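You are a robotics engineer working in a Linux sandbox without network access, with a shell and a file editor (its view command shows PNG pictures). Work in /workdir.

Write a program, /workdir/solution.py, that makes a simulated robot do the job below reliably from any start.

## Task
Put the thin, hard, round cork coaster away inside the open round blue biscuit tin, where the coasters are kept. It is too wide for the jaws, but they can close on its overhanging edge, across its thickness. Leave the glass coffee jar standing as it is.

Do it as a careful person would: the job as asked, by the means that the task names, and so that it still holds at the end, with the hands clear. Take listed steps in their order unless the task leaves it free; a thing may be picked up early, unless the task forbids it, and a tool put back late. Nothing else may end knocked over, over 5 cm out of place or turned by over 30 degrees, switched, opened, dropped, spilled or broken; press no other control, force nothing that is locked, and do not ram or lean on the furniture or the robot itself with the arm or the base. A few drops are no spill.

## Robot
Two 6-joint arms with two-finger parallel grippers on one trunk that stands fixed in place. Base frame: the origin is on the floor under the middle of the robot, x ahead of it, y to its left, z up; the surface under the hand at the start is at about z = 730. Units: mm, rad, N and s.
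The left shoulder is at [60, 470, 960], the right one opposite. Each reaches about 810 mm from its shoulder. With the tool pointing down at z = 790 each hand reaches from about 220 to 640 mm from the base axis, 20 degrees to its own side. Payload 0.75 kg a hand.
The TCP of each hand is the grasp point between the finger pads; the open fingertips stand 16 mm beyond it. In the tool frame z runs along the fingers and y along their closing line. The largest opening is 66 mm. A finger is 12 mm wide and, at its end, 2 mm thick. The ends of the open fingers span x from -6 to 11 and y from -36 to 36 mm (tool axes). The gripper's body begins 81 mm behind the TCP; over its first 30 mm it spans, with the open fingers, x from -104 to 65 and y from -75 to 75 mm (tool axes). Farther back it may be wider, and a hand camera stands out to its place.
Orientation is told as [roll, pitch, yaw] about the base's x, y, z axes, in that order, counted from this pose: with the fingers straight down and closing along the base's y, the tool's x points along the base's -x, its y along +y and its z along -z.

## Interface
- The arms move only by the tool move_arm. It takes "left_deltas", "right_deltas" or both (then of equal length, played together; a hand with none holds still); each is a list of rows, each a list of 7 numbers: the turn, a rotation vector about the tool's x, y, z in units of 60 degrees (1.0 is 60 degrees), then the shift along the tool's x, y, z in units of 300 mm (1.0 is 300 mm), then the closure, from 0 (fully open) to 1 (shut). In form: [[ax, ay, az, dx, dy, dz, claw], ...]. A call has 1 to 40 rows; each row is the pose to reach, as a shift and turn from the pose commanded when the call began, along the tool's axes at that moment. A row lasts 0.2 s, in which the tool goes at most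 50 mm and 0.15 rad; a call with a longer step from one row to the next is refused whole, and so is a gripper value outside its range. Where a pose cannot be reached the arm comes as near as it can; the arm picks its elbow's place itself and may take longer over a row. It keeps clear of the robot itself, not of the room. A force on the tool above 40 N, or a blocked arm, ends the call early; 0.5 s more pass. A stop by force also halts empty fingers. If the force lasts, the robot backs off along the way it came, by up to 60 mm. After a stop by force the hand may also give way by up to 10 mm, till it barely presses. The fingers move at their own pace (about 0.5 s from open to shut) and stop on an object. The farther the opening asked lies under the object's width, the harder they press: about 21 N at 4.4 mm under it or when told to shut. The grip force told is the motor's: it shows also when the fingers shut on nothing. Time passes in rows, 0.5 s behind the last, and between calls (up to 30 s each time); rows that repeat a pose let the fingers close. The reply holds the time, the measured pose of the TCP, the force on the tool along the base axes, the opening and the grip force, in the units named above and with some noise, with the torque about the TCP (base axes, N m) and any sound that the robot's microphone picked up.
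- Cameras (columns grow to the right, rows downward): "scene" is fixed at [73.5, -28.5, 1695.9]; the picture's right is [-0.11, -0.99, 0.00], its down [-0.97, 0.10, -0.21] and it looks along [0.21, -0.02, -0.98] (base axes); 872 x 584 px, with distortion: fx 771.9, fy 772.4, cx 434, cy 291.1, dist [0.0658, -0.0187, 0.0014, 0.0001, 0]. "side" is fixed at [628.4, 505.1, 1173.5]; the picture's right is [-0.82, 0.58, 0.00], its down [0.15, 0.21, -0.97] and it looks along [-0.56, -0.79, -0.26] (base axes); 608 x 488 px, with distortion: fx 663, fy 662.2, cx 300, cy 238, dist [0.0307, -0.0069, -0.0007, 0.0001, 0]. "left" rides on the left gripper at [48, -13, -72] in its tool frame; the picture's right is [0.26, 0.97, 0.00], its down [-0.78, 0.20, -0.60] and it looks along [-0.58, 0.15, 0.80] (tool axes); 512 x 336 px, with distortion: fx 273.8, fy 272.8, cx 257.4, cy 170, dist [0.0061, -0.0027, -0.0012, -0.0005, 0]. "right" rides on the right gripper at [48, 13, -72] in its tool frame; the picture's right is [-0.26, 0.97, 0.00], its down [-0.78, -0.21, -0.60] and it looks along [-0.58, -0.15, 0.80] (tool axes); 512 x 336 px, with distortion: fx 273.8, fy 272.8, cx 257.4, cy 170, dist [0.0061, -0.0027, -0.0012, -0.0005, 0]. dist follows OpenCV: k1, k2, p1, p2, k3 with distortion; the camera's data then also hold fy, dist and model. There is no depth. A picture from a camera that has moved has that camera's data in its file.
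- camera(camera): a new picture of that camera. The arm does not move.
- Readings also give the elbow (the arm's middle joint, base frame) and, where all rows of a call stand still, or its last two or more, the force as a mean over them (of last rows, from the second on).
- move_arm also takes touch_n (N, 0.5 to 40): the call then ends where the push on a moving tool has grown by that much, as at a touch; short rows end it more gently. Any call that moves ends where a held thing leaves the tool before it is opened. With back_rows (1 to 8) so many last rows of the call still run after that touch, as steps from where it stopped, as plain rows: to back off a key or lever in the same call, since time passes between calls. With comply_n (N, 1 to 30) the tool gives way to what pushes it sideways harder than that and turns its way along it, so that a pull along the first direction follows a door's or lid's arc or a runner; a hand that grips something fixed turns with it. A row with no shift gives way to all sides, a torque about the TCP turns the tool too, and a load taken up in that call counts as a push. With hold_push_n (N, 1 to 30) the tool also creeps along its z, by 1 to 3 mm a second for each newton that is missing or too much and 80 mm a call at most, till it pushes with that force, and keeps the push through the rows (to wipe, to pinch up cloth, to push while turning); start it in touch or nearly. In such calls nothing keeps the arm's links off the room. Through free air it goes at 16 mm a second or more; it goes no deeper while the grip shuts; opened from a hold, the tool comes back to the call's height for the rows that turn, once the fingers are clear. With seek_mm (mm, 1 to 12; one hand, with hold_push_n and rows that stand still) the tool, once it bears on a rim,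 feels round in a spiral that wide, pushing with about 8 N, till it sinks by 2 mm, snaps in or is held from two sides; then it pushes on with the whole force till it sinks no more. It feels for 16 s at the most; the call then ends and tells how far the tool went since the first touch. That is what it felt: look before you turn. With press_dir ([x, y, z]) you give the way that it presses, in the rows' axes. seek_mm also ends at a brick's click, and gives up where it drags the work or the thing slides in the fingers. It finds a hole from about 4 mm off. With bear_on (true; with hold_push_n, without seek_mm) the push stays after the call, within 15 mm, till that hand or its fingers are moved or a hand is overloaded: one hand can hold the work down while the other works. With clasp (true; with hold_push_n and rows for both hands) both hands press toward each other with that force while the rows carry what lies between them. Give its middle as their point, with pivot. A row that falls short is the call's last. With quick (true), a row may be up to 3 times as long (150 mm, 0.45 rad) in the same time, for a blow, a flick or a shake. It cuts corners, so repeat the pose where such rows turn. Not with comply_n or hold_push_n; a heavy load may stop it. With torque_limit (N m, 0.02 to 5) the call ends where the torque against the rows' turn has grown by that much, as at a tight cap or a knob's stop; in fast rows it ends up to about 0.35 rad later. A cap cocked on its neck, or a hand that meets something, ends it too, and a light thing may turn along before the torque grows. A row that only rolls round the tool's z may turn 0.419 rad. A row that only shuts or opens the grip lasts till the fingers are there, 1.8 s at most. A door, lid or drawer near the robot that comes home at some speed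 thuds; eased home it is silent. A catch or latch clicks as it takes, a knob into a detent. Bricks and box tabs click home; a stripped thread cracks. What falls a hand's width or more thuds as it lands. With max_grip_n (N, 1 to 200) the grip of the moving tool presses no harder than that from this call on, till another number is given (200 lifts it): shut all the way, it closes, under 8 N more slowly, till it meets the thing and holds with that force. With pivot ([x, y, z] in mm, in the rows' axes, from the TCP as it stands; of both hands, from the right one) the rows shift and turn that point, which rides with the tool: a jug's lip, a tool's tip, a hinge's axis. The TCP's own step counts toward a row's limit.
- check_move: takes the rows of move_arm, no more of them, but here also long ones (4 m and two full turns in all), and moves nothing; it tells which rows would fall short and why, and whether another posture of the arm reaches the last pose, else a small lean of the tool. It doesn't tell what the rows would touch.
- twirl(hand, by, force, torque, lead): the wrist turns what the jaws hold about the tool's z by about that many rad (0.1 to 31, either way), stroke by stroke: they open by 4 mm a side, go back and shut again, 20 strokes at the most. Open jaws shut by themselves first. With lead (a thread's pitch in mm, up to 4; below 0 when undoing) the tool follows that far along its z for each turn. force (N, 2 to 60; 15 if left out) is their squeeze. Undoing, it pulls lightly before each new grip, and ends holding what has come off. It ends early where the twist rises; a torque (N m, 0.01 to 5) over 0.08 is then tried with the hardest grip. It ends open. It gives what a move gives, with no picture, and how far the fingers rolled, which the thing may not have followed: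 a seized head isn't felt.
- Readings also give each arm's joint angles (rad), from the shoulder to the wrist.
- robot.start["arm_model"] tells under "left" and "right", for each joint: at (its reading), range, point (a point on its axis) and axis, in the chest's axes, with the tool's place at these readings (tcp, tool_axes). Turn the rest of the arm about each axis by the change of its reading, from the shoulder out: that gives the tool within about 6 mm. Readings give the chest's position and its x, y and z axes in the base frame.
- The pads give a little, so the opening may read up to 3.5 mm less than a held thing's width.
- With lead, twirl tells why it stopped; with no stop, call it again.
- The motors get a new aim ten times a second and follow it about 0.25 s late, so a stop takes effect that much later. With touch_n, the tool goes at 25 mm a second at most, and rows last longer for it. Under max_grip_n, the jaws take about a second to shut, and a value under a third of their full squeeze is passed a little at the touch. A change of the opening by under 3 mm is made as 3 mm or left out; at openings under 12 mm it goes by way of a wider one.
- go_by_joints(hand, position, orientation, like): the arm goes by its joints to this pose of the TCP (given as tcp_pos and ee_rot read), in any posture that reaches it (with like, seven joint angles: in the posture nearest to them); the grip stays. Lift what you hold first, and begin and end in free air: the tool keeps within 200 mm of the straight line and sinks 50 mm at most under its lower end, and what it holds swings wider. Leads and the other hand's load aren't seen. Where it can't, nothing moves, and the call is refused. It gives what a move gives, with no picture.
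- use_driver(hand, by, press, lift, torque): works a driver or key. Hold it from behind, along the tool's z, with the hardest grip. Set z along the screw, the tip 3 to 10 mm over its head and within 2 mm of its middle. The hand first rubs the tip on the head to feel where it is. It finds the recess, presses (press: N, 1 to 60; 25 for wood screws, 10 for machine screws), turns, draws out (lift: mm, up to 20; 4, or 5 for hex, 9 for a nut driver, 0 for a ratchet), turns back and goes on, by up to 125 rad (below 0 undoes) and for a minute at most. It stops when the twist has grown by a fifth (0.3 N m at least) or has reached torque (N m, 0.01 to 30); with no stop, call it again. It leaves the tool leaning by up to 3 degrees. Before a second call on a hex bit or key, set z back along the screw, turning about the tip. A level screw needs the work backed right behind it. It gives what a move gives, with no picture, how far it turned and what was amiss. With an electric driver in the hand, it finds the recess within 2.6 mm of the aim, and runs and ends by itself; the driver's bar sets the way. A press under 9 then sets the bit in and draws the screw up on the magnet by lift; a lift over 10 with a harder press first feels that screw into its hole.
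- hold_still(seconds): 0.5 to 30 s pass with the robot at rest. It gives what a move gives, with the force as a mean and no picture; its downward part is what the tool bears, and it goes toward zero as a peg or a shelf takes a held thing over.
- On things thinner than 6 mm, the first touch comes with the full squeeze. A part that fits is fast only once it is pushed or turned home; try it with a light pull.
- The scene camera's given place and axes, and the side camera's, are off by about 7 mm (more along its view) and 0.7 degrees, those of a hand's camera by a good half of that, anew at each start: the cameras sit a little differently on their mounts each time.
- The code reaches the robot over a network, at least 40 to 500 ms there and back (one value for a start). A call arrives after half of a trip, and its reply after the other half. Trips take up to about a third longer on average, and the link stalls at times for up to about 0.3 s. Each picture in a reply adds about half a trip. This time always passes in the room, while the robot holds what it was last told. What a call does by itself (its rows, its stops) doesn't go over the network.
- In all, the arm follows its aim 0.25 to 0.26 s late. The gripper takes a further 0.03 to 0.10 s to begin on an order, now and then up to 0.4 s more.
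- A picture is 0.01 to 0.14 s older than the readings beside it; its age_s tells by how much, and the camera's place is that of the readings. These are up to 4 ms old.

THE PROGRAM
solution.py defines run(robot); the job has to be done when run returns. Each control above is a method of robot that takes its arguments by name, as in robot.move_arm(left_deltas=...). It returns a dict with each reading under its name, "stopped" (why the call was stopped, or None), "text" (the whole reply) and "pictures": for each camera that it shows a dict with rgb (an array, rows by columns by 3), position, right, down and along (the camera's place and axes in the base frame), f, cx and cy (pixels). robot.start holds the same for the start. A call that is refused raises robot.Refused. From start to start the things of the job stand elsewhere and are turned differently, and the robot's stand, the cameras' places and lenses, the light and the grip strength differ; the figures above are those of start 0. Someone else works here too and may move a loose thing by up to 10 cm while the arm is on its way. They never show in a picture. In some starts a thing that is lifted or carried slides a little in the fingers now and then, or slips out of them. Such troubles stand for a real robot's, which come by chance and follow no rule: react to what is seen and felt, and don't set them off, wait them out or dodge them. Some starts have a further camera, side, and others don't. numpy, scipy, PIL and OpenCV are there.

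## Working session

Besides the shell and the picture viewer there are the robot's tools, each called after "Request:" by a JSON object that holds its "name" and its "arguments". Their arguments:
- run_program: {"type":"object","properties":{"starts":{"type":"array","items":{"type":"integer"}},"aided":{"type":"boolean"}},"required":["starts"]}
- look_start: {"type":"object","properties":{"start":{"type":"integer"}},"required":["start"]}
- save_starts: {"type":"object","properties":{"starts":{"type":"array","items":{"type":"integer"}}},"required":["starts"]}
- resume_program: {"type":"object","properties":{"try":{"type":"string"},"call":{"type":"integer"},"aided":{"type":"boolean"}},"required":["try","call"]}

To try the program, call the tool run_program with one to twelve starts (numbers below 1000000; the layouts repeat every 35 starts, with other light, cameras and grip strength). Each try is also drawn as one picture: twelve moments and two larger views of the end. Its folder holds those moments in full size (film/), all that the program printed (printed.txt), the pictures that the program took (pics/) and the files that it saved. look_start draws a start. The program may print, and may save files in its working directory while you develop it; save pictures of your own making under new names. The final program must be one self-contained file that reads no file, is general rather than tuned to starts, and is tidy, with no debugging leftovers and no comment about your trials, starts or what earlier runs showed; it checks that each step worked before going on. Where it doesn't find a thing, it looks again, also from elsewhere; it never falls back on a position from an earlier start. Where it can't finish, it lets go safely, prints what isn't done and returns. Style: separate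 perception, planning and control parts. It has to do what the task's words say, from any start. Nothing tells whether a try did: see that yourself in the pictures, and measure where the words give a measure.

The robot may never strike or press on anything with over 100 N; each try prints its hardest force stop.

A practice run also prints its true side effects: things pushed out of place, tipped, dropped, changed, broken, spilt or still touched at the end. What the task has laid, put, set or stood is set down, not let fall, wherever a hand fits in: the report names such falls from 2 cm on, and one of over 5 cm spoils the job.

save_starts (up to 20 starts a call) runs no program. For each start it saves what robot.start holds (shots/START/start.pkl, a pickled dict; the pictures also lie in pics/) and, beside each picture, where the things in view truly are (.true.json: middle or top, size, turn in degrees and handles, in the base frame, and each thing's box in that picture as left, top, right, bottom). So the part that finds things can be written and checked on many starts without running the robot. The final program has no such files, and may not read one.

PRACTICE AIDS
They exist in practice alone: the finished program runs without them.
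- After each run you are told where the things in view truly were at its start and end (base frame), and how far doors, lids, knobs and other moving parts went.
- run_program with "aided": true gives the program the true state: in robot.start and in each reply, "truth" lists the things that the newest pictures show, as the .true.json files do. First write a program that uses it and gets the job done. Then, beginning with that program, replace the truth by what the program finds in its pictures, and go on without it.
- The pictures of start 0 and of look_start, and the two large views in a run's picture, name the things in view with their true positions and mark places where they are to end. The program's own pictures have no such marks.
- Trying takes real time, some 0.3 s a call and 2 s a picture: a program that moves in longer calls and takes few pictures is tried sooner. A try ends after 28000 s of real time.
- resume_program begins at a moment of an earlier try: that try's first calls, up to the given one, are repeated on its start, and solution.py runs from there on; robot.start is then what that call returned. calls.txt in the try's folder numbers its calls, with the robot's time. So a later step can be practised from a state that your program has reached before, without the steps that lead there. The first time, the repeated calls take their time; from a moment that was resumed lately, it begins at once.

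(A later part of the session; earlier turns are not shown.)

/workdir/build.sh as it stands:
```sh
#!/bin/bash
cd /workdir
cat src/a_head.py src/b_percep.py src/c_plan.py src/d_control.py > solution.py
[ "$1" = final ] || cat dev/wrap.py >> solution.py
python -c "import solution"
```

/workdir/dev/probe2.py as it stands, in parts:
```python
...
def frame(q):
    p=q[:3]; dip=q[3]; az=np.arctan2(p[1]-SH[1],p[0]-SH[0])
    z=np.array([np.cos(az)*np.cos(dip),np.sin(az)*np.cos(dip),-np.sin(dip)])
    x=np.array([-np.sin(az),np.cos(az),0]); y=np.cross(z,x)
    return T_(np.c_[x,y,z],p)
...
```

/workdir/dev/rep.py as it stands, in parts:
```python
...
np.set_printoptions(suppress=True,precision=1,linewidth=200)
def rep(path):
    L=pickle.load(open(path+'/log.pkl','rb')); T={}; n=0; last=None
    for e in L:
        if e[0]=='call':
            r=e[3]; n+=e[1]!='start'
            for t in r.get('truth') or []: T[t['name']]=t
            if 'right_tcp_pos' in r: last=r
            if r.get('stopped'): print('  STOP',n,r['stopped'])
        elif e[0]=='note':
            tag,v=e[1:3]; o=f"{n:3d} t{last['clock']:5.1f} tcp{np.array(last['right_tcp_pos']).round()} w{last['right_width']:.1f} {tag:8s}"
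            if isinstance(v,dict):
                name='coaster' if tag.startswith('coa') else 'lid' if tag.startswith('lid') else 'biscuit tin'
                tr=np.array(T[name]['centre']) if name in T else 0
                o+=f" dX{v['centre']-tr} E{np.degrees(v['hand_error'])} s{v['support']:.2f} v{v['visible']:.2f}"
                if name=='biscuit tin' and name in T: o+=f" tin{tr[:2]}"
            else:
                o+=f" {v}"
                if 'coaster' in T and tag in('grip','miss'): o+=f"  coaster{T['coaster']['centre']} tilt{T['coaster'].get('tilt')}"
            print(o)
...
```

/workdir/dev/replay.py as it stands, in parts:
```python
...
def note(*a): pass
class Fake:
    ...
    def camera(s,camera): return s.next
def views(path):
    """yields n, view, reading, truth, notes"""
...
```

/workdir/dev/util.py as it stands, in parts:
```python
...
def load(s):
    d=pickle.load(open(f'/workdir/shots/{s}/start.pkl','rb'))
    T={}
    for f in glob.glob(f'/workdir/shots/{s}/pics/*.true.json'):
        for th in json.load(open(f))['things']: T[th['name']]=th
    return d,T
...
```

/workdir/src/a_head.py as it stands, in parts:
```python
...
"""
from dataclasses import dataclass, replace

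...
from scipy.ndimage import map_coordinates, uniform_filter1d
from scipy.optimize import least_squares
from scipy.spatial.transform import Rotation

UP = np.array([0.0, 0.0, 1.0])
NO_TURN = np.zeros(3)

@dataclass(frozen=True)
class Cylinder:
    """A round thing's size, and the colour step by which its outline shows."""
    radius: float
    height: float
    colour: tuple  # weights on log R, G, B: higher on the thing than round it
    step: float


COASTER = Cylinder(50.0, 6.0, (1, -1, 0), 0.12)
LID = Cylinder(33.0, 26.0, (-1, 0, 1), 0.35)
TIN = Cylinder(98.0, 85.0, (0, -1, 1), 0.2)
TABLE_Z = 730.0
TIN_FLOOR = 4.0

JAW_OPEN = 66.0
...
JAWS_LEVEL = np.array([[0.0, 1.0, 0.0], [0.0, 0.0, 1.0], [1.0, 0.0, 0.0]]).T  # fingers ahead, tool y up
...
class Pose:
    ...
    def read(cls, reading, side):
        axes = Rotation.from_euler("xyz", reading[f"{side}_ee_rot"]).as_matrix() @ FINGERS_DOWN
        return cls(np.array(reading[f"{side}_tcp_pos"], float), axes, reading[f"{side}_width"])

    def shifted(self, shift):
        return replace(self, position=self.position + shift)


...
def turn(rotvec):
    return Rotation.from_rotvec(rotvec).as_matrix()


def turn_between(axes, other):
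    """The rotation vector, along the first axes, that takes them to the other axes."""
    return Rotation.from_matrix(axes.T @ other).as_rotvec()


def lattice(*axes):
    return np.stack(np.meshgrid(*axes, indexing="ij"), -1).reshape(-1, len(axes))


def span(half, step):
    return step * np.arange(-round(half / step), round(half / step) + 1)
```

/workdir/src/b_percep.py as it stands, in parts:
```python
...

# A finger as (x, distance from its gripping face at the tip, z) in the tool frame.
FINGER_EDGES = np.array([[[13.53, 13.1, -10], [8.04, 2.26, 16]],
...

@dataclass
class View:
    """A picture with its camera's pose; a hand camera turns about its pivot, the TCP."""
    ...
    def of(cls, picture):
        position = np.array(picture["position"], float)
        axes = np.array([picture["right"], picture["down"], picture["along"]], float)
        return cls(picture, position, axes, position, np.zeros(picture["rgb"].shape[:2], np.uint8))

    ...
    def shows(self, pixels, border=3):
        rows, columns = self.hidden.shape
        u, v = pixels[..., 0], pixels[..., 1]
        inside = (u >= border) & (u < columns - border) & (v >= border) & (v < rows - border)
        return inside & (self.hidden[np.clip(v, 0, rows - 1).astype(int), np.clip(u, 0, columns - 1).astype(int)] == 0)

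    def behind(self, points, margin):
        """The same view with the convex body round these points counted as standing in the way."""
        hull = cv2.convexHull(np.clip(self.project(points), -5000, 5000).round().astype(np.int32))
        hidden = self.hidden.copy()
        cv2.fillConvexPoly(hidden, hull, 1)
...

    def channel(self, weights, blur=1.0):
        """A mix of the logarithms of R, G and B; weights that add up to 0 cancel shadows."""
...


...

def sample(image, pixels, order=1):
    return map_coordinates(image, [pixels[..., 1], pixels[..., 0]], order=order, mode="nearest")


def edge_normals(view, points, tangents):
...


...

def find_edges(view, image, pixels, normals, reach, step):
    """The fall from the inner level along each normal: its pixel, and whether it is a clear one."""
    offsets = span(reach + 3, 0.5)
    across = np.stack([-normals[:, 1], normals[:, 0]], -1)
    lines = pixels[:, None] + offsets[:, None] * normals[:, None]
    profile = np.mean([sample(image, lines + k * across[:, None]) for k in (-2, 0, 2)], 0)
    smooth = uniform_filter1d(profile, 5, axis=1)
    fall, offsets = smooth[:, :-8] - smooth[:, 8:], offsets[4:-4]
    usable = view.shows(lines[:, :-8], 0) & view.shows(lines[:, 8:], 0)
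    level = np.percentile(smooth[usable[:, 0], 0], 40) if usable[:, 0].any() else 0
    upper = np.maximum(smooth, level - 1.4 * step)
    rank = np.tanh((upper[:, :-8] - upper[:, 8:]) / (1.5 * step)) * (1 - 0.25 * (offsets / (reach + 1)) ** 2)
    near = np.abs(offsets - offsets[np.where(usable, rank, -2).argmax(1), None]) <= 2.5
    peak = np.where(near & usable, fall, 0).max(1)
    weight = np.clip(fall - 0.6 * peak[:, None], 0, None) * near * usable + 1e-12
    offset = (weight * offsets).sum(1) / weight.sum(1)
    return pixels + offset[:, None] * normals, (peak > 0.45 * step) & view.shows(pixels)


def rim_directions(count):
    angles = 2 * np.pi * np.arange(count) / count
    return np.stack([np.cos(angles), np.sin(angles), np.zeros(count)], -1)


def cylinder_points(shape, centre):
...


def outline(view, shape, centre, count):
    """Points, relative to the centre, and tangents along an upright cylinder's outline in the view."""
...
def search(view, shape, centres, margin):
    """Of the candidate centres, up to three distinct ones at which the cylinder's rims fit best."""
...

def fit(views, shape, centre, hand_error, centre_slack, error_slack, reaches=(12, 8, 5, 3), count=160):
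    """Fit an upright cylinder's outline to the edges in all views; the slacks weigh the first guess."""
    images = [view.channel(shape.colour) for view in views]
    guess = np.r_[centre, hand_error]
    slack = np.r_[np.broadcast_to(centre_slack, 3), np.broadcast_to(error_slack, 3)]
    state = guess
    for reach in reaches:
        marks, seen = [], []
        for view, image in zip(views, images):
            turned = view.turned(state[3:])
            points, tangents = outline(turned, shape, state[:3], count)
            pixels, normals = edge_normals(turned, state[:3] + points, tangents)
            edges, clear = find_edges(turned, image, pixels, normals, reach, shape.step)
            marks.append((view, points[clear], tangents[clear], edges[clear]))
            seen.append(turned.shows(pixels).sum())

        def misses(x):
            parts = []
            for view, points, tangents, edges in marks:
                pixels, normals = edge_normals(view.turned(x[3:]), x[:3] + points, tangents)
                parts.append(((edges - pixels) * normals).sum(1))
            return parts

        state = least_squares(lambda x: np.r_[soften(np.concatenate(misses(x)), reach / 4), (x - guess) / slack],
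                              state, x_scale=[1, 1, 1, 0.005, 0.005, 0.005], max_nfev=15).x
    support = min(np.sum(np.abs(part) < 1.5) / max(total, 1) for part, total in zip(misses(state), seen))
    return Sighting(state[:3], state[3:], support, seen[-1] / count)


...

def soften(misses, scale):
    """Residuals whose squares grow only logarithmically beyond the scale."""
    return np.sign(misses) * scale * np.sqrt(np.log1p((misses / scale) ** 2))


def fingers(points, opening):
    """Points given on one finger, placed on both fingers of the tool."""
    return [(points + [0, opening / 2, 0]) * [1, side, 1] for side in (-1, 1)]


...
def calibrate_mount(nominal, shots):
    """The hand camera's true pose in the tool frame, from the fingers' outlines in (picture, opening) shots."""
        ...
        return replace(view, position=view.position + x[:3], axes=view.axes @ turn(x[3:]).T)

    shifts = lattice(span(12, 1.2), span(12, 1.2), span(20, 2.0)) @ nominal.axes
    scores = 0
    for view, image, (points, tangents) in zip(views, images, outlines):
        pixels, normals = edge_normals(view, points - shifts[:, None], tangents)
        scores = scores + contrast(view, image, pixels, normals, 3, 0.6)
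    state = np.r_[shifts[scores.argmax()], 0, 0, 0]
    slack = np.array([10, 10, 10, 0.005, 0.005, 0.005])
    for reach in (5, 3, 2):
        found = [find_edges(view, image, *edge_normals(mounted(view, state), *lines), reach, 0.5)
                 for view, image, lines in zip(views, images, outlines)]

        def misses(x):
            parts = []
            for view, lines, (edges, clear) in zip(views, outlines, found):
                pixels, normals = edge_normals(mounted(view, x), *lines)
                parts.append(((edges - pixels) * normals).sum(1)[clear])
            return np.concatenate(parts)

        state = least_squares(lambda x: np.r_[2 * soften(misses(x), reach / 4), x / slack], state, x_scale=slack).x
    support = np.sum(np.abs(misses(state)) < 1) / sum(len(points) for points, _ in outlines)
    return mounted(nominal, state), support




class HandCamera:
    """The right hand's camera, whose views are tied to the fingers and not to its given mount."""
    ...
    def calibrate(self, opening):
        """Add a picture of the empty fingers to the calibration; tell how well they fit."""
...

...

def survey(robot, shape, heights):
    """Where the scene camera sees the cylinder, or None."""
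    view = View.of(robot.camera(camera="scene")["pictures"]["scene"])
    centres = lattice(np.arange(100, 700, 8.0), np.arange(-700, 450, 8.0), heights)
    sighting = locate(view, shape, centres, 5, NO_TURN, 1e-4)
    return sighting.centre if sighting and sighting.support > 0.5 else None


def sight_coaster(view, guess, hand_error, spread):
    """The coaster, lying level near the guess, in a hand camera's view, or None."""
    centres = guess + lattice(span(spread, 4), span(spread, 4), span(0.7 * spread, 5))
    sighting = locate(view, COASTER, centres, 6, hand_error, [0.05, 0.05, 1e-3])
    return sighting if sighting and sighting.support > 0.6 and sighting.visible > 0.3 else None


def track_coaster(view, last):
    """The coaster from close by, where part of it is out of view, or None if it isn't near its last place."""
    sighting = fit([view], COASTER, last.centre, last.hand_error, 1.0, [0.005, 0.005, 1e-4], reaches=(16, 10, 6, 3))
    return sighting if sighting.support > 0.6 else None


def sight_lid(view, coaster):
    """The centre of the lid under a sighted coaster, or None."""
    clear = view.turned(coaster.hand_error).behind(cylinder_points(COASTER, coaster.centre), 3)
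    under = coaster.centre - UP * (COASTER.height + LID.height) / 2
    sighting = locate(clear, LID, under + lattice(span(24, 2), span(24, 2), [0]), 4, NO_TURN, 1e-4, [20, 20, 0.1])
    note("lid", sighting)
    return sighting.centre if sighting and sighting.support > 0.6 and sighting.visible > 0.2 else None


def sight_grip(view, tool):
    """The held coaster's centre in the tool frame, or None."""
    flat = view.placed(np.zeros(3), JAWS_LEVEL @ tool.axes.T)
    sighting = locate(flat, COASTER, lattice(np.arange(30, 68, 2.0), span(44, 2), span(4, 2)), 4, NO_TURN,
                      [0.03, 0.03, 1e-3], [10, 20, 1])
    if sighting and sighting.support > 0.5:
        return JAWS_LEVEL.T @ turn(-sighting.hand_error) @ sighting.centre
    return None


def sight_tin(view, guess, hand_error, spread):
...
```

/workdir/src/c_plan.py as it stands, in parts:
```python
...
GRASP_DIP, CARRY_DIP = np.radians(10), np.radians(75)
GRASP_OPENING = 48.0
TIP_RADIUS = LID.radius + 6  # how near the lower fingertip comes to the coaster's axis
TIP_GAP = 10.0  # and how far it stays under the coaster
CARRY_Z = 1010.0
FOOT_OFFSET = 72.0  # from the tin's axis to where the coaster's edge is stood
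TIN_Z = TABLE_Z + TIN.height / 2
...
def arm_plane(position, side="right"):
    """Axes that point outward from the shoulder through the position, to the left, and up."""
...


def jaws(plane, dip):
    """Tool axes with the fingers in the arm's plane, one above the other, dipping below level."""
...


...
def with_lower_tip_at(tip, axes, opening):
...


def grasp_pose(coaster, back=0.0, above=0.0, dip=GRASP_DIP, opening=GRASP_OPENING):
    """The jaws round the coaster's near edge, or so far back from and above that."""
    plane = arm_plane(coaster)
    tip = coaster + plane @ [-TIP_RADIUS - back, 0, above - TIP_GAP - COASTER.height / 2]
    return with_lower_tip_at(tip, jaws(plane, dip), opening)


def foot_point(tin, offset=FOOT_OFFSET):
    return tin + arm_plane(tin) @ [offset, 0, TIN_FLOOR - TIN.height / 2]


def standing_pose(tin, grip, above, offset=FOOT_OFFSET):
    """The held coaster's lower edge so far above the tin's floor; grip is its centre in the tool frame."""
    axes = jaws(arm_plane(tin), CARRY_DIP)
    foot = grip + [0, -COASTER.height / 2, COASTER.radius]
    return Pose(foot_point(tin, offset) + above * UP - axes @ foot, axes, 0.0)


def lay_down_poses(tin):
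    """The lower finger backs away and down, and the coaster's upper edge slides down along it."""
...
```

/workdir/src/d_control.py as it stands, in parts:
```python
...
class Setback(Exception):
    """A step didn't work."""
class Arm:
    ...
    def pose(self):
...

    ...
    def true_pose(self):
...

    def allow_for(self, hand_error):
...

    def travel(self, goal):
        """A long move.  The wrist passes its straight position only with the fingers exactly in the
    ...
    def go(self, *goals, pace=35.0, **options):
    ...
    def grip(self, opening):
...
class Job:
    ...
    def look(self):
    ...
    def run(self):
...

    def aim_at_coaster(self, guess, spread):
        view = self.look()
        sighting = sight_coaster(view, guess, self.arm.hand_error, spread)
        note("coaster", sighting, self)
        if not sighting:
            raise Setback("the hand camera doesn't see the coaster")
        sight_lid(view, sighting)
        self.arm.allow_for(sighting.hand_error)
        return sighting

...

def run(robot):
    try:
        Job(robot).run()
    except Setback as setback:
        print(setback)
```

```bash
cd /workdir && python - <<'EOF'
s=open('src/b_percep.py').read()
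a=s.index('@dataclass\nclass Sighting'); b=s.index('def sample(')
s=s[:a]+'''@dataclass(frozen=True)
class Sighting:
    """Where an upright cylinder is and how far the hand is turned from its reading, with their covariance."""
    centre: np.ndarray
    hand_error: np.ndarray = field(default_factory=lambda: NO_TURN)
    covariance: np.ndarray = field(default_factory=lambda: np.zeros((6, 6)))
    support: float = 0.0  # share of the visible outline that lies on an edge
    visible: float = 0.0  # share of the outline that is in view

    def loosened(self, centre_slack, error_slack):
        slack = np.r_[np.broadcast_to(centre_slack, 3), np.broadcast_to(error_slack, 3)]
        return replace(self, covariance=self.covariance + np.diag(slack ** 2))


'''+s[b:]
a=s.index('def find_edges'); b=s.index('def rim_directions')
s=s[:a]+'''def profiles(image, pixels, normals, offsets):
    """The image's values along the normals, averaged over a few pixels to the sides."""
    lines = pixels[:, None] + offsets[:, None] * normals[:, None]
    across = normals[:, None, ::-1] * [-1, 1]
    return np.mean([sample(image, lines + k * across) for k in (-2, 0, 2)], 0)


def find_edges(view, image, pixels, normals, reach, step):
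    """Where the image falls from its inner level along each normal, and whether it does so clearly."""
    offsets = span(reach + 3, 0.5)
    smooth = uniform_filter1d(profiles(image, pixels, normals, offsets), 5, axis=1)
    seen = view.shows(pixels[:, None] + offsets[:, None] * normals[:, None], 0)
    level = np.percentile(smooth[seen[:, 0], 0], 40) if seen[:, 0].any() else 0
    smooth = np.maximum(smooth, level - 1.6 * step)
    fall, offsets = (smooth[:, :-8] - smooth[:, 8:]) * (seen[:, :-8] & seen[:, 8:]), offsets[4:-4]
    best = (np.tanh(fall / (1.5 * step)) * (1 - 0.25 * (offsets / (reach + 1)) ** 2)).argmax(1)
    edges = pixels + offsets[best, None] * normals
    for _ in range(2):
        edges = edges + halfway(view, edges, normals)[:, None] * normals
    return edges, (fall[np.arange(len(best)), best] > 0.45 * step) & view.shows(edges) & view.shows(pixels)


def halfway(view, pixels, normals):
    """How far along the normals the colour is halfway between that on either side."""
    rgb = np.moveaxis(view.picture["rgb"], 2, 0).astype(np.float32)
    colours = np.stack([profiles(plane, pixels, normals, span(4, 0.5)) for plane in rgb], -1)
    inner, outer = colours[:, :3].mean(1, keepdims=True), colours[:, -3:].mean(1, keepdims=True)
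    share = ((colours[:, 3:-3] - (inner + outer) / 2) * (inner - outer)).sum(-1) / (((inner - outer) ** 2).sum(-1) + 100)
    return 0.5 * np.clip(share, -0.5, 0.5).sum(1)


'''+s[b:]
a=s.index('def fit('); b=s.index('def soften')
s=s[:a]+'''def fit(view, shape, prior, centre, reaches=(12, 8, 5, 3), count=160):
    """Update a sighting with the edges of this view, beginning at the given centre."""
    image = view.channel(shape.colour)
    mean, weights = np.r_[prior.centre, prior.hand_error], np.linalg.inv(np.linalg.cholesky(prior.covariance))
    state = np.r_[centre, prior.hand_error]
    for reach in reaches:
        turned = view.turned(state[3:])
        points, tangents = outline(turned, shape, state[:3], count)
        pixels, normals = edge_normals(turned, state[:3] + points, tangents)
        edges, clear = find_edges(turned, image, pixels, normals, reach, shape.step)

        def misses(x):
            at, outward = edge_normals(view.turned(x[3:]), x[:3] + points[clear], tangents[clear])
            return ((edges[clear] - at) * outward).sum(1)

        result = least_squares(lambda x: np.r_[soften(misses(x), reach / 4) / EDGE_NOISE, weights @ (x - mean)],
                               state, x_scale=[1, 1, 1, 0.005, 0.005, 0.005], max_nfev=15)
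        state = result.x
    seen = turned.shows(pixels).sum()
    support = np.sum(np.abs(misses(state)) < 1.5) / max(seen, 1)
    return Sighting(state[:3], state[3:], np.linalg.inv(result.jac.T @ result.jac), support, seen / count)


def locate(view, shape, prior, centres, margin):
    """The best sighting of the cylinder near the candidate centres, or None."""
    starts = search(view.turned(prior.hand_error), shape, centres, margin)
    sightings = [fit(view, shape, prior, centre) for centre in starts]
    return max(sightings, key=lambda sighting: sighting.support * min(sighting.visible, 0.4), default=None)


'''+s[b:]
s=s.replace('''# A finger as''','''EDGE_NOISE = 1.2  # px; generous, because neighbouring edge points err together

# A finger as''')
a=s.index('def survey(')
s=s[:a]+'''def survey(robot, shape, heights):
    """Where the scene camera sees the cylinder, or None."""
    view = View.of(robot.camera(camera="scene")["pictures"]["scene"])
    centres = lattice(np.arange(100, 700, 8.0), np.arange(-700, 450, 8.0), heights)
    sighting = locate(view, shape, Sighting(centres.mean(0)).loosened(1000, 1e-4), centres, 5)
    return sighting.centre if sighting and sighting.support > 0.5 else None


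def sight_coaster(view, prior, spread):
    """The coaster, lying level within the spread of where it is expected, or None."""
    centres = prior.centre + lattice(span(spread, 4), span(spread, 4), span(0.7 * spread, 5))
    sighting = locate(view, COASTER, prior, centres, 6)
    return sighting if sighting and sighting.support > 0.6 and sighting.visible > 0.3 else None


def track_coaster(view, last):
    """The coaster after a short step of the hand, or None if it isn't near its last place."""
    sighting = fit(view, COASTER, last.loosened(1.0, 0.006), last.centre, reaches=(18, 10, 6, 3))
    return sighting if sighting.support > 0.6 else None


def sight_lid(view, coaster):
    """The centre of the lid under a sighted coaster, or None."""
    clear = view.turned(coaster.hand_error).behind(cylinder_points(COASTER, coaster.centre), 3)
    under = coaster.centre - UP * (COASTER.height + LID.height) / 2
    sighting = locate(clear, LID, Sighting(under).loosened([20, 20, 0.2], 1e-4),
                      under + lattice(span(24, 2), span(24, 2), [0]), 4)
    note("lid", sighting)
    return sighting.centre if sighting and sighting.support > 0.6 and sighting.visible > 0.2 else None


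def sight_tin(view, prior, spread):
    """The tin, standing within the spread of where it is expected, or None."""
    centres = prior.centre + lattice(span(spread, 4), span(spread, 4), span(8, 8))
    sighting = locate(view, TIN, prior, centres, 7)
    return sighting if sighting and sighting.support > 0.55 and sighting.visible > 0.15 else None


def track_tin(view, last):
    """The tin after a step of the hand, or None if it isn't near its last place."""
    sighting = fit(view, TIN, last.loosened([2.5, 2.5, 0.7], 0.008), last.centre, reaches=(18, 10, 6, 3))
    return sighting if sighting.support > 0.55 and sighting.visible > 0.04 else None
'''
open('src/b_percep.py','w').write(s)
h=open('src/a_head.py').read().replace("import dataclass, replace","import dataclass, field, replace"); open('src/a_head.py','w').write(h)
EOF
cd dev; cat > ev2.py <<'EOF'
from replay import *
np.set_printoptions(suppress=True,precision=1,linewidth=200)
import time
for p in sys.argv[1:]:
    V=views(p); last=None; k=0; print('==',p)
    for n,e in V.items():
        s=[v for t,v in e['notes'] if t=='coaster']
        if not s: continue
        tr=np.array(e['truth']['coaster']['centre']); tl=np.array(e['truth']['lid']['centre']); v=e['view']; P=arm_plane(tr).T
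        t0=time.time()
        if k==0: f=sight_coaster(v,Sighting(tr).loosened(30,0.08),52)
        elif k==1: f=sight_coaster(v,last.loosened(5,0.02),24)
        else: f=track_coaster(v,last)
        k+=1
        if f is None: print(n,None); continue
        t1=time.time()-t0
        last=f; lid=sight_lid(v,f)
        g=fit(v,COASTER,Sighting(f.centre,f.hand_error).loosened(30,[.08,.08,1e-4]),f.centre,reaches=(5,3))
        print(n,P@(f.centre-tr),np.degrees(f.hand_error),f'{f.support:.2f} {f.visible:.2f} lid',None if lid is None else (P@((lid-f.centre)-(tl-tr)))[:2],'free',P@(g.centre-f.centre),f'{t1:.1f}s')
        if k>5: break
EOF
python ev2.py ../runs/007_start7 ../runs/008_start{12,6,0,3}
```

```text
== ../runs/007_start7
9 [ 0.7 -7.  -1.8] [2.  0.9 0.3] 0.95 1.00 lid [0.4 0.4] free [-0.  0.  0.] 0.2s
11 [-3.8 -9.1  0.1] [ 1.2  0.  -0.8] 0.99 0.83 lid [ 0.2 -1.2] free [-0.8  0.3  0.5] 0.2s
13 [-2.7 -7.1 -0.6] [1.7 0.6 0.3] 0.98 0.79 lid [ 0.3 -1.7] free [ 3.7 -1.9 -1.6] 0.1s
15 [-1.1 -6.9 -1.5] [1.7 0.9 0.9] 0.99 0.81 lid [-0.2 -0.9] free [ 2.9 -1.9 -1.5] 0.0s
17 [-0.4 -7.4 -2. ] [1.9 1.1 0.8] 0.98 0.82 lid [0.1 0.1] free [ 0.4 -0.3 -0.2] 0.0s
== ../runs/008_start12
9 [  3.1 -13.9  -5.6] [ 2.2 -1.8  0.5] 0.96 0.89 lid [1.2 1.7] free [-0.3  0.   0.2] 0.2s
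11 [  2.2 -14.7  -4.9] [ 2.1 -1.8 -0.1] 0.98 0.79 lid [-0.7 -0.5] free [-0.4  0.2  0.3] 0.2s
13 [  3.  -13.6  -5.3] [ 2.1 -1.9  0.5] 0.97 0.77 lid [-0.5 -0.2] free [ 0.6 -0.4 -0.4] 0.1s
15 [  2.6 -12.7  -5.1] [ 2.  -1.9  0.9] 0.97 0.89 lid [-0.8 -0.4] free [-0.2  0.1  0.1] 0.0s
17 [  2.5 -13.1  -4.8] [ 2.1 -1.8  0.7] 0.97 0.89 lid [-0.3 -0.5] free [-0.2  0.1  0.1] 0.0s
19 [  3.  -13.1  -5. ] [ 2.1 -1.9  0.7] 0.98 0.78 lid [-0.5 -0.1] free [ 1.1 -0.7 -0.6] 0.0s
== ../runs/008_start6
9 [  0.8 -34.1  -4.1] [-0.4 -3.4  2.7] 0.95 0.79 lid [-0.1  1. ] free [-0.1  0.1  0.2] 0.2s
11 [  0.8 -38.2  -3. ] [ 0.1 -2.4  3.9] 0.96 0.94 lid [-0.8 -1.4] free [ 0.1 -0.  -0.1] 0.2s
13 [  0.7 -39.8  -3. ] [ 0.3 -2.2  3.3] 0.96 0.82 lid [ 0.2 -0. ] free [ 0.6 -0.3 -0.3] 0.0s
15 [  0.8 -38.8  -3.5] [ 0.1 -2.1  3.7] 0.99 0.81 lid [-0.2  0.5] free [ 0.6 -0.4 -0.4] 0.0s
17 [  1.2 -38.9  -3.4] [ 0.1 -2.   3.7] 0.98 0.85 lid [-0.4  0.6] free [ 1.  -0.7 -0.5] 0.0s
19 [  1.4 -38.9  -3.4] [ 0.1 -2.   3.7] 0.95 0.85 lid [-0.1  0.6] free [ 1.1 -0.9 -0.5] 0.0s
== ../runs/008_start0
9 [ -5.1 -49.2   0.5] [-3.6 -8.5 -5.7] 0.94 1.00 lid [-1.3 -0.4] free [-0.8  0.9  0.6] 0.2s
11 [  1.  -43.8   0.4] [-3.4 -7.7 -4.4] 0.98 0.80 lid [-0.4 -1.5] free [ 1.5 -1.  -1. ] 0.2s
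13 [  3.6 -33.4  -1.5] [-3.4 -7.5 -0.1] 0.99 0.78 lid [-0.7 -0.1] free [ 0.7 -0.4 -0.6] 0.0s
15 [  3.6 -30.9  -1.8] [-3.5 -7.5  0.7] 0.97 0.81 lid [-0.5  0.2] free [-0.   0.1  0. ] 0.0s
17 [  2.9 -27.2  -1.3] [-3.3 -7.7  2. ] 0.98 0.81 lid [-0.1  0.5] free [-0.8  0.7  0.5] 0.0s
== ../runs/008_start3
9 [ 1.8 -0.6  0.6] [-0.7 -1.8 -0.9] 0.98 0.97 lid [-0.  0.] free [-0. -0.  0.] 0.2s
11 [ 2.7  0.  -0.2] [-1.  -1.7 -1.3] 0.93 0.81 lid [-0.6 -0.3] free [ 0.2 -0.1 -0.2] 0.2s
13 [ 3.   1.6 -0.2] [-0.9 -1.6 -0.5] 0.97 0.74 lid [-0.   0.6] free [ 1.1 -0.6 -0.5] 0.0s
15 [ 3.3  1.1 -0.5] [-1.1 -1.4 -0.7] 1.00 0.82 lid [-0.3  0.7] free [ 0.5 -0.3 -0.3] 0.0s
17 [ 2.7  2.2 -0.2] [-0.8 -1.3 -0.2] 0.99 0.84 lid [-0.4  0.4] free [-0.1  0.1  0.1] 0.0s
```

```bash
cd /workdir && python - <<'EOF'
s=open('src/b_percep.py').read()
s=s.replace('''    mean, weights = np.r_[prior.centre, prior.hand_error], np.linalg.inv(np.linalg.cholesky(prior.covariance))
    state = np.r_[centre, prior.hand_error]
''','''    mean, state = np.r_[prior.centre, prior.hand_error], np.r_[centre, prior.hand_error]
''')
s=s.replace('''        result = least_squares(lambda x: np.r_[soften(misses(x), reach / 4) / EDGE_NOISE, weights @ (x - mean)],
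                               state, x_scale=[1, 1, 1, 0.005, 0.005, 0.005], max_nfev=15)
        state = result.x
''','''        state, covariance = adjust(misses, state, mean, prior.covariance, reach / 3)
''').replace("np.linalg.inv(result.jac.T @ result.jac)","covariance")
a=s.index('def soften'); b=s.index('def fingers(')
s=s[:a]+s[b:]
s=s.replace('''def rim_directions''','''def adjust(misses, state, mean, covariance, outlier):
    """The shift and turn that make the misses small, weighed against a prior, and their covariance."""
    prior = np.linalg.inv(covariance)
    nudges = np.array([1e-2] * 3 + [1e-4] * 3)
    for _ in range(5):
        values = misses(state)
        slopes = np.stack([misses(state + nudge) - values for nudge in np.diag(nudges)]) / nudges[:, None]
        weighted = slopes / (1 + (values / outlier) ** 2) / EDGE_NOISE ** 2
        covariance = np.linalg.inv(prior + weighted @ slopes.T)
        state = state - covariance @ (prior @ (state - mean) + weighted @ values)
    return state, covariance


def rim_directions''')
s=s.replace('''        state = least_squares(lambda x: np.r_[2 * soften(misses(x), reach / 4), x / slack], state, x_scale=slack).x
''','''        state, _ = adjust(misses, state, np.zeros(6), np.diag(slack ** 2), reach / 3)
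''').replace("slack = np.array([10, 10, 10, 0.005, 0.005, 0.005])","slack = np.array([20, 20, 20, 0.01, 0.01, 0.01])")
open('src/b_percep.py','w').write(s)
h=open('src/a_head.py').read().replace("from scipy.optimize import least_squares\n",""); open('src/a_head.py','w').write(h)
EOF
cd dev; python ev2.py ../runs/008_start{6,0}; python - <<'EOF'
from replay import *
np.set_printoptions(suppress=True,precision=2,linewidth=200)
for s in (0,1,3,6,9,12,14,18,25,34):
    L=pickle.load(open(f'../runs/005_start{s}/log.pkl','rb')); E={e['tag']:e for e in L}
    cam=HandCamera(Fake(L[0]['d'])); pics=[L[0]['d']['pictures']['right'],E['park']['pics']['right'],E['V1']['pics']['right'],E['V2']['pics']['right']]
    o=f'{s:2d}'
    for sh in ([(p,66) for p in pics[:3]],[(p,66) for p in pics[:3]]+[(pics[3],E['V2']['d']['right_width'])]):
        m,sup=calibrate_mount(cam.nominal,sh); o+=f' | {m.position-cam.nominal.position} {np.degrees(turn_between(cam.nominal.axes.T,m.axes.T))} {sup:.2f}'
    print(o)
EOF
```

```text
== ../runs/008_start6
9 [  0.1 -35.7  -3.9] [-0.4 -3.5  1.9] 0.94 0.79 lid [-0.   1.1] free [-0.3 -0.1 -0. ] 0.1s
11 [  0.7 -39.   -3. ] [ 0.2 -2.4  3.6] 0.97 0.94 lid [-0.6 -1.1] free [ 0.4 -0.1 -0.3] 0.1s
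13 [  0.7 -40.1  -3. ] [ 0.3 -2.2  3.1] 0.96 0.82 lid [ 0.3 -0.1] free [ 0.3 -0.2 -0.1] 0.0s
15 [  0.7 -38.8  -3.4] [ 0.2 -2.1  3.7] 0.99 0.81 lid [-0.1  0.4] free [ 0.4 -0.3 -0.2] 0.0s
17 [  1.  -38.8  -3.3] [ 0.1 -2.   3.6] 0.98 0.85 lid [-0.2  0.4] free [ 0.4 -0.2 -0.2] 0.0s
19 [  1.3 -39.1  -3.3] [ 0.1 -2.   3.5] 0.94 0.84 lid [-0.1  0.5] free [ 0.2 -0.1 -0.1] 0.0s
== ../runs/008_start0
9 [  1.5 -29.4   1. ] [-2.8 -8.6  2.1] 0.94 1.00 lid [-0.7 -0.7] free [-0.1 -0.   0. ] 0.1s
11 [  2.3 -28.4   0.1] [-2.9 -7.9  2.9] 0.98 0.80 lid [-0.4 -1.3] free [ 0.7 -0.3 -0.5] 0.1s
13 [  2.8 -25.9  -1.1] [-3.1 -7.7  4. ] 0.98 0.78 lid [-0.5 -0.6] free [ 1.1 -0.7 -0.7] 0.0s
15 [  2.8 -25.8  -1.4] [-3.2 -7.7  4.1] 0.98 0.81 lid [-0.4 -0.4] free [ 0.5 -0.3 -0.3] 0.0s
17 [  2.3 -24.4  -1. ] [-3.  -7.8  4.7] 0.98 0.81 lid [0.1 0.2] free [-0.4  0.3  0.3] 0.0s
 0 | [-1.42  0.39 -4.47] [0.08 0.14 0.1 ] 1.00 | [-1.38  0.23 -4.46] [0.08 0.23 0.12] 0.99
 1 | [3.97 8.79 1.04] [-0.09  0.03 -0.06] 1.00 | [3.93 8.77 1.04] [-0.05  0.03 -0.07] 1.00
 3 | [-1.52  0.6   0.73] [-0.14 -0.22  0.18] 0.99 | [-1.52  0.65  0.7 ] [-0.14 -0.25  0.18] 0.99
 6 | [  9.6   -0.11 -14.21] [-0.05 -0.03 -0.03] 0.93 | [  9.63  -0.21 -14.21] [-0.05  0.02 -0.02] 0.88
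 9 | [-5.14 -0.96  5.31] [0.04 0.01 0.3 ] 1.00 | [-5.15 -1.12  5.29] [0.07 0.09 0.31] 0.99
12 | [-0.86  1.06 -3.08] [-0.21  0.    0.11] 0.97 | [-0.82  1.   -3.05] [-0.23  0.04  0.13] 0.96
14 | [ 1.82 -1.39 -0.53] [-0.19 -0.1  -0.02] 0.99 | [ 1.84 -1.34 -0.57] [-0.19 -0.13 -0.02] 0.99
18 | [-4.27  0.61  3.86] [-0.54  0.02  0.02] 0.95 | [-4.25  0.53  3.83] [-0.54  0.06  0.03] 0.95
25 | [-4.18  1.41  4.48] [ 0.03 -0.04  0.12] 0.98 | [-4.19  1.55  4.45] [ 0.02 -0.12  0.12] 0.97
34 | [-6.21 -0.5   8.75] [-0.02 -0.42  0.06] 0.93 | [-6.22 -0.55  8.78] [-0.01 -0.4   0.07] 0.95
```

```bash
cd /workdir && python - <<'EOF'
s=open('src/c_plan.py').read()
a=s.index('def grasp_pose'); b=s.index('def foot_point')
s=s[:a]+'''def level_plane(axes):
    """Axes that point the way the fingers head, to the left, and up."""
    return turn(np.arctan2(axes[1, 2], axes[0, 2]) * UP)


def grasp_pose(coaster, axes, back, above=0.0, aside=0.0, opening=GRASP_OPENING):
    """The jaws round the coaster's near edge, or so far back from, above and to the left of that."""
    offset = [-TIP_RADIUS - back, aside, above - TIP_GAP - COASTER.height / 2]
    return with_lower_tip_at(coaster + level_plane(axes) @ offset, axes, opening)


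def viewing_pose(coaster, back, above, dip=GRASP_DIP, opening=GRASP_OPENING):
    """Short of the coaster and to its left, from where the hand camera sees all of its outline."""
    beside = coaster + VIEW_ASIDE * arm_plane(coaster)[:, 1]
    return grasp_pose(beside, jaws(arm_plane(beside), dip), back, above, opening=opening)


def lid_clearance(coaster, lid, axes):
    """How much earlier the fingertip has to stop because the lid isn't centred under the coaster."""
    return max(level_plane(axes)[:, 0] @ (coaster - lid), -3.0)


'''+s[b:]
s=s.replace("CARRY_Z = 1010.0\n","VIEW_ASIDE = 22.0\n")
s=s.replace('''def standing_pose(tin, grip, above, offset=FOOT_OFFSET):
    """The held coaster's lower edge so far above the tin's floor; grip is its centre in the tool frame."""
''','''def standing_pose(tin, grip, above, offset=FOOT_OFFSET, aside=0.0):
    """The held coaster's lower edge so far above the tin's floor; grip is its centre in the tool frame."""
    tin = tin + aside * arm_plane(tin)[:, 1]
''')
open('src/c_plan.py','w').write(s)

s=open('src/d_control.py').read()
a=s.index('    def aim_at_coaster('); b=s.index('def run(robot)')
s=s[:a]+'''    def aim_at_coaster(self, prior, spread):
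        sighting = sight_coaster(self.look(), prior, spread)
        note("coaster", sighting, self)
        if not sighting:
            raise Setback("the hand camera doesn't see the coaster")
        self.arm.allow_for(sighting.hand_error * [1, 1, 0])
        return sighting

    def reach_round_edge(self, coaster):
        """Step up to the coaster.  All steps go forward, so the joints' friction acts alike in them."""
        arm = self.arm
        goal, early = viewing_pose(coaster.centre, 46, 6), 0.0
        arm.go(goal, pace=10)
        for back, slack in ((None, 0), (20, (6, 14, 5)), (0, (4, 9, 6))):
            if back is not None:
                arm.go(grasp_pose(coaster.centre, arm.true_pose.axes, back + early), pace=10)
            view = self.look()
            coaster = track_coaster(view, coaster)
            note("coaster", coaster, self)
            if not coaster:
                return None
            arm.allow_for(coaster.hand_error)
            tool = arm.true_pose
            if back is not None:
                miss = level_plane(tool.axes).T @ (grasp_pose(coaster.centre, tool.axes, back + early).position - tool.position)
                note("miss", miss, self)
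                if np.any(np.abs(miss) > slack):
                    return None
            lid = sight_lid(view, coaster)
            if lid is not None:
                early = lid_clearance(coaster.centre, lid, tool.axes)
                note("early", early, self)
        return coaster.centre

    def pick_up(self, guess):
        arm = self.arm
        first = viewing_pose(guess, 80, 60, np.radians(15), JAW_OPEN)
        arm.travel(first.shifted(30 * UP))
        arm.go(first)
        self.camera.calibrate(JAW_OPEN)
        sighting = self.aim_at_coaster(Sighting(guess).loosened(30, 0.08), 52)
        for _ in range(3):
            arm.go(viewing_pose(sighting.centre, 72, 26), pace=20)
            sighting = self.aim_at_coaster(sighting.loosened(5, 0.02), 24)
            coaster = self.reach_round_edge(sighting)
            if coaster is not None:
                break
            arm.go(grasp_pose(sighting.centre, arm.true_pose.axes, 60), viewing_pose(sighting.centre, 90, 50), pace=20)
        else:
            raise Setback("the hand doesn't settle at the coaster's edge")
        tool = arm.true_pose
        self.grip = tool.axes.T @ (coaster - tool.position) * [1, 0, 1]
        note("grip", self.grip, self)
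        arm.grip(0.0)
        arm.go(replace(arm.true_pose, opening=0.0).shifted(100 * UP), pace=15)
        self.look()

    def look_past_coaster(self):
        view = self.look()
        tool = self.arm.pose
        disc = cylinder_points(COASTER, JAWS_LEVEL @ self.grip) @ JAWS_LEVEL
        return view.behind(tool.position + disc @ tool.axes.T, 10)

    def lower_into(self, guess):
        arm = self.arm
        arm.go(standing_pose(guess, self.grip, 190, 30, 60), pace=20)
        tin = sight_tin(self.look_past_coaster(), Sighting(guess, arm.hand_error).loosened([60, 60, 6], 0.08), 110)
        note("tin", tin, self)
        if not tin:
            raise Setback("the hand camera doesn't see the tin")
        for above, offset in ((165, 30), (110, 40), (55, 55), (18, FOOT_OFFSET), (2, FOOT_OFFSET)):
            arm.allow_for(tin.hand_error)
            arm.go(standing_pose(tin.centre, self.grip, above, offset), pace=15)
            view = self.look_past_coaster()
            seen = sight_tin(view, tin.loosened(3, 0.015), 24) if above > TIN.height else track_tin(view, tin)
            note("tin", seen, self)
            if not seen or np.linalg.norm(seen.centre - tin.centre) > 20:
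                return tin.centre, False
            tin = seen
        arm.allow_for(tin.hand_error)
        return tin.centre, True

    def put_down(self, tin):
        arm = self.arm
        arm.travel(standing_pose(tin, self.grip, 205, 30, 60))
        for _ in range(4):
            tin, there = self.lower_into(tin)
            if there:
                break
            print("the tin has moved")
            here = arm.true_pose
            arm.go(replace(here, opening=0.0).shifted((1020 - here.position[2]) * UP), pace=20)
        else:
            raise Setback("the tin doesn't stay")
        note("miss", arm_plane(tin).T @ (standing_pose(tin, self.grip, 0).position - arm.pose.position), self)
        poses = lay_down_poses(tin)
        arm.go(*poses, pace=10)
        note("miss", arm_plane(tin).T @ (poses[-1].position - arm.pose.position), self)
        self.look()
        arm.go(poses[-1].shifted(200 * UP))
        self.look()


'''+s[b:]
open('src/d_control.py','w').write(s)
EOF
./build.sh
python - <<'EOF'
s=open('/workdir/dev/rep.py').read()
s=s.replace("            tag,v=e[1:3];","            if e[1] in SKIP: continue\n            tag,v=e[1:3];").replace("def rep(path):","import os\nSKIP=os.environ.get('SKIP','lid').split(',')\ndef rep(path):")
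s=s.replace("""                o+=f" {v}\"""","""                o+=f" {np.round(v,1) if v is not None else v}\"""")
open('/workdir/dev/rep.py','w').write(s)
EOF
```

```text
(no output)
```

Request:
{"name": "run_program", "arguments": {"starts": [0,6,12,14,18,34], "aided": true}}

```text
start 0: the program ran to its end; ended at 62 s after 44 calls; force stops 0; side effects: none; picture: runs/011_start0/film.png
truly, at the start (base frame, mm): coaster middle [350.0, 68.0, 899.0], turned -90.0 degrees; biscuit tin middle [291.0, -194.0, 772.0], turned -85.0 degrees; lid middle [350.0, 68.0, 883.0], turned -90.0 degrees; coffee jar middle [350.0, 68.0, 811.0], turned -90.0 degrees; cup middle [564.0, -29.0, 767.0], turned -86.0 degrees; saucer middle [563.0, -12.0, 741.0], turned -90.0 degrees; kettle switch middle [676.0, -308.0, 929.0], turned to -0.0 degrees (shut 0.0, open 14.0); kettle lid middle [690.0, -217.0, 924.0], turned to -0.0 degrees (shut 0.0, open 82.0); silver sachet middle [537.0, 248.0, 733.0]; electric kettle middle [685.0, -252.0, 831.0], turned -99.0 degrees
truly, at the end (base frame, mm): coaster middle [312.0, -170.0, 737.0], turned -100.0 degrees; biscuit tin middle [291.0, -194.0, 772.0], turned -85.0 degrees; lid middle [350.0, 68.0, 883.0], turned -90.0 degrees; car leaflet middle [559.0, -652.0, 729.0], its own corners [[696.0, -533.0, 729.0], [401.0, -562.0, 729.0], [422.0, -771.0, 729.0], [717.0, -742.0, 730.0]], 100% lying open; silver sachet middle [537.0, 248.0, 733.0]; coffee jar middle [350.0, 68.0, 811.0], turned -90.0 degrees
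truly, parts that move: kettle switch turns from 0 (shut) to 14 (open) degrees: -0 at the start, -0 to -0 on the way, -0 at the end; kettle lid turns from 0 (shut) to 82 (open) degrees: -0 at the start, -0 to -0 on the way, -0 at the end

start 6: the program ran to its end; ended at 52 s after 44 calls; force stops 0; side effects: none; picture: runs/011_start6/film.png
truly, at the start (base frame, mm): coaster middle [350.0, -42.0, 899.0], turned -90.0 degrees; biscuit tin middle [382.0, -424.0, 772.0], turned 34.0 degrees; lid middle [350.0, -42.0, 883.0], turned -90.0 degrees; coffee jar middle [350.0, -42.0, 811.0], turned -90.0 degrees; cup middle [564.0, -139.0, 767.0], turned -86.0 degrees; saucer middle [563.0, -122.0, 741.0], turned -90.0 degrees; kettle switch middle [676.0, -418.0, 929.0], turned to -0.0 degrees (shut 0.0, open 14.0); silver sachet middle [537.0, 198.0, 733.0]; kettle lid middle [690.0, -327.0, 924.0], turned to -0.0 degrees (shut 0.0, open 82.0)
truly, at the end (base frame, mm): coaster middle [410.0, -414.0, 737.0], turned -142.0 degrees; biscuit tin middle [382.0, -424.0, 772.0], turned 34.0 degrees; kettle switch middle [676.0, -418.0, 929.0], turned to -0.0 degrees (shut 0.0, open 14.0); car leaflet middle [559.0, -702.0, 729.0], its own corners [[696.0, -583.0, 729.0], [401.0, -612.0, 729.0], [422.0, -821.0, 729.0], [717.0, -792.0, 730.0]], 100% lying open
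truly, parts that move: kettle switch turns from 0 (shut) to 14 (open) degrees: -0 at the start, -0 to -0 on the way, -0 at the end; kettle lid turns from 0 (shut) to 82 (open) degrees: -0 at the start, -0 to -0 on the way, -0 at the end

start 12: the program ran to its end; ended at 58 s after 44 calls; force stops 0; side effects: none; picture: runs/011_start12/film.png
truly, at the start (base frame, mm): coaster middle [223.0, 130.0, 899.0], turned -90.0 degrees; biscuit tin middle [274.0, -254.0, 772.0], turned -34.0 degrees; lid middle [223.0, 130.0, 883.0], turned -90.0 degrees; coffee jar middle [223.0, 130.0, 811.0], turned -90.0 degrees; cup middle [437.0, 33.0, 767.0], turned -86.0 degrees; saucer middle [436.0, 50.0, 741.0], turned -90.0 degrees; kettle switch middle [549.0, -246.0, 929.0], turned to -0.0 degrees (shut 0.0, open 14.0); kettle lid middle [563.0, -155.0, 924.0], turned to -0.0 degrees (shut 0.0, open 82.0); silver sachet middle [537.0, 198.0, 733.0]; matt spoon middle [670.0, 48.0, 805.0], turned -35.0 degrees; matt spoon middle [673.0, 55.0, 802.0], turned -41.0 degrees; matt fork middle [678.0, 46.0, 806.0], turned -51.0 degrees; wooden cutlery holder middle [661.0, 60.0, 776.0], turned -91.0 degrees; electric kettle middle [558.0, -190.0, 831.0], turned -99.0 degrees; car leaflet middle [559.0, -702.0, 729.0], its own corners [[696.0, -583.0, 729.0], [401.0, -612.0, 729.0], [422.0, -821.0, 729.0], [717.0, -792.0, 730.0]], 100% lying open
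truly, at the end (base frame, mm): coaster middle [289.0, -231.0, 737.0], turned -127.0 degrees; biscuit tin middle [274.0, -254.0, 772.0], turned -34.0 degrees; lid middle [223.0, 130.0, 883.0], turned -90.0 degrees; coffee jar middle [223.0, 130.0, 811.0], turned -90.0 degrees; kettle switch middle [549.0, -246.0, 929.0], turned to -0.0 degrees (shut 0.0, open 14.0); car leaflet middle [559.0, -702.0, 729.0], its own corners [[696.0, -583.0, 729.0], [401.0, -612.0, 729.0], [422.0, -821.0, 729.0], [717.0, -792.0, 730.0]], 100% lying open
truly, parts that move: kettle switch turns from 0 (shut) to 14 (open) degrees: -0 at the start, -0 to -0 on the way, -0 at the end; kettle lid turns from 0 (shut) to 82 (open) degrees: -0 at the start, -0 to -0 on the way, -0 at the end

start 14: the program ran to its end; ended at 54 s after 44 calls; force stops 0; side effects: none; picture: runs/011_start14/film.png
truly, at the start (base frame, mm): coaster middle [264.0, 130.0, 899.0], turned -90.0 degrees; biscuit tin middle [343.0, -184.0, 772.0], turned -139.0 degrees; lid middle [264.0, 130.0, 883.0], turned -90.0 degrees; coffee jar middle [264.0, 130.0, 811.0], turned -90.0 degrees; cup middle [478.0, 33.0, 767.0], turned -86.0 degrees; kettle switch middle [590.0, -246.0, 929.0], turned to -0.0 degrees (shut 0.0, open 14.0); kettle lid middle [604.0, -155.0, 924.0], turned to -0.0 degrees (shut 0.0, open 82.0); saucer middle [477.0, 50.0, 741.0], turned -90.0 degrees; silver sachet middle [537.0, 198.0, 733.0]; electric kettle middle [599.0, -190.0, 831.0], turned -99.0 degrees
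truly, at the end (base frame, mm): coaster middle [362.0, -155.0, 737.0], turned -120.0 degrees; biscuit tin middle [343.0, -184.0, 772.0], turned -139.0 degrees; lid middle [264.0, 130.0, 883.0], turned -90.0 degrees; coffee jar middle [264.0, 130.0, 811.0], turned -90.0 degrees; car leaflet middle [559.0, -702.0, 729.0], its own corners [[696.0, -583.0, 729.0], [401.0, -612.0, 729.0], [422.0, -821.0, 729.0], [717.0, -792.0, 730.0]], 100% lying open; kettle switch middle [590.0, -246.0, 929.0], turned to -0.0 degrees (shut 0.0, open 14.0)
truly, parts that move: kettle switch turns from 0 (shut) to 14 (open) degrees: -0 at the start, -0 to -0 on the way, -0 at the end; kettle lid turns from 0 (shut) to 82 (open) degrees: -0 at the start, -0 to -0 on the way, -0 at the end

start 18: the program ran to its end; ended at 70 s after 44 calls; force stops 0; side effects: none; picture: runs/011_start18/film.png
truly, at the start (base frame, mm): coaster middle [400.0, -36.0, 899.0], turned -90.0 degrees; biscuit tin middle [364.0, -215.0, 772.0], turned 17.0 degrees; lid middle [400.0, -36.0, 883.0], turned -90.0 degrees; coffee jar middle [400.0, -36.0, 811.0], turned -90.0 degrees; kettle switch middle [726.0, -412.0, 929.0], turned to -0.0 degrees (shut 0.0, open 14.0); kettle lid middle [740.0, -322.0, 924.0], turned to -0.0 degrees (shut 0.0, open 82.0); electric kettle middle [735.0, -356.0, 831.0], turned -99.0 degrees
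truly, at the end (base frame, mm): coaster middle [389.0, -197.0, 737.0], turned -98.0 degrees; biscuit tin middle [364.0, -215.0, 772.0], turned 17.0 degrees; kettle switch middle [726.0, -412.0, 929.0], turned to -0.0 degrees (shut 0.0, open 14.0); car leaflet middle [609.0, -702.0, 729.0], its own corners [[746.0, -583.0, 729.0], [451.0, -612.0, 729.0], [472.0, -821.0, 729.0], [767.0, -792.0, 730.0]], 100% lying open
truly, parts that move: kettle switch turns from 0 (shut) to 14 (open) degrees: -0 at the start, -0 to -0 on the way, -0 at the end; kettle lid turns from 0 (shut) to 82 (open) degrees: -0 at the start, -0 to -0 on the way, -0 at the end

start 34: the program ran to its end; ended at 73 s after 44 calls; force stops 0; side effects: coffee jar was pushed out of place; picture: runs/011_start34/film.png
truly, at the start (base frame, mm): coaster middle [201.0, 134.0, 910.0], turned -93.0 degrees; biscuit tin middle [301.0, -197.0, 772.0], turned 166.0 degrees; lid middle [205.0, 129.0, 894.0], turned -90.0 degrees; kettle switch middle [526.0, -246.0, 929.0], turned to -0.0 degrees (shut 0.0, open 14.0); kettle lid middle [540.0, -155.0, 924.0], turned to -0.0 degrees (shut 0.0, open 82.0); coffee jar middle [208.0, 130.0, 822.0], turned -90.0 degrees; cup middle [414.0, 33.0, 767.0], turned -86.0 degrees; saucer middle [413.0, 50.0, 741.0], turned -90.0 degrees; electric kettle middle [535.0, -190.0, 831.0], turned -99.0 degrees; silver sachet middle [537.0, 198.0, 733.0]; matt spoon middle [648.0, 48.0, 805.0], turned -35.0 degrees; matt spoon middle [651.0, 55.0, 802.0], turned -41.0 degrees; wooden cutlery holder middle [639.0, 60.0, 776.0], turned -91.0 degrees; matt fork middle [656.0, 46.0, 806.0], turned -51.0 degrees
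truly, at the end (base frame, mm): coaster middle [320.0, -172.0, 737.0], turned -121.0 degrees; biscuit tin middle [301.0, -197.0, 772.0], turned 166.0 degrees; lid middle [223.0, 130.0, 883.0], turned -90.0 degrees; kettle switch middle [526.0, -246.0, 929.0], turned to -0.0 degrees (shut 0.0, open 14.0); coffee jar middle [223.0, 130.0, 811.0], turned -90.0 degrees; car leaflet middle [559.0, -702.0, 729.0], its own corners [[696.0, -583.0, 729.0], [401.0, -612.0, 729.0], [422.0, -821.0, 729.0], [717.0, -792.0, 730.0]], 100% lying open
truly, parts that move: kettle switch turns from 0 (shut) to 14 (open) degrees: -0 at the start, -0 to -0 on the way, -0 at the end; kettle lid turns from 0 (shut) to 82 (open) degrees: -0 at the start, -0 to -0 on the way, -0 at the end
```

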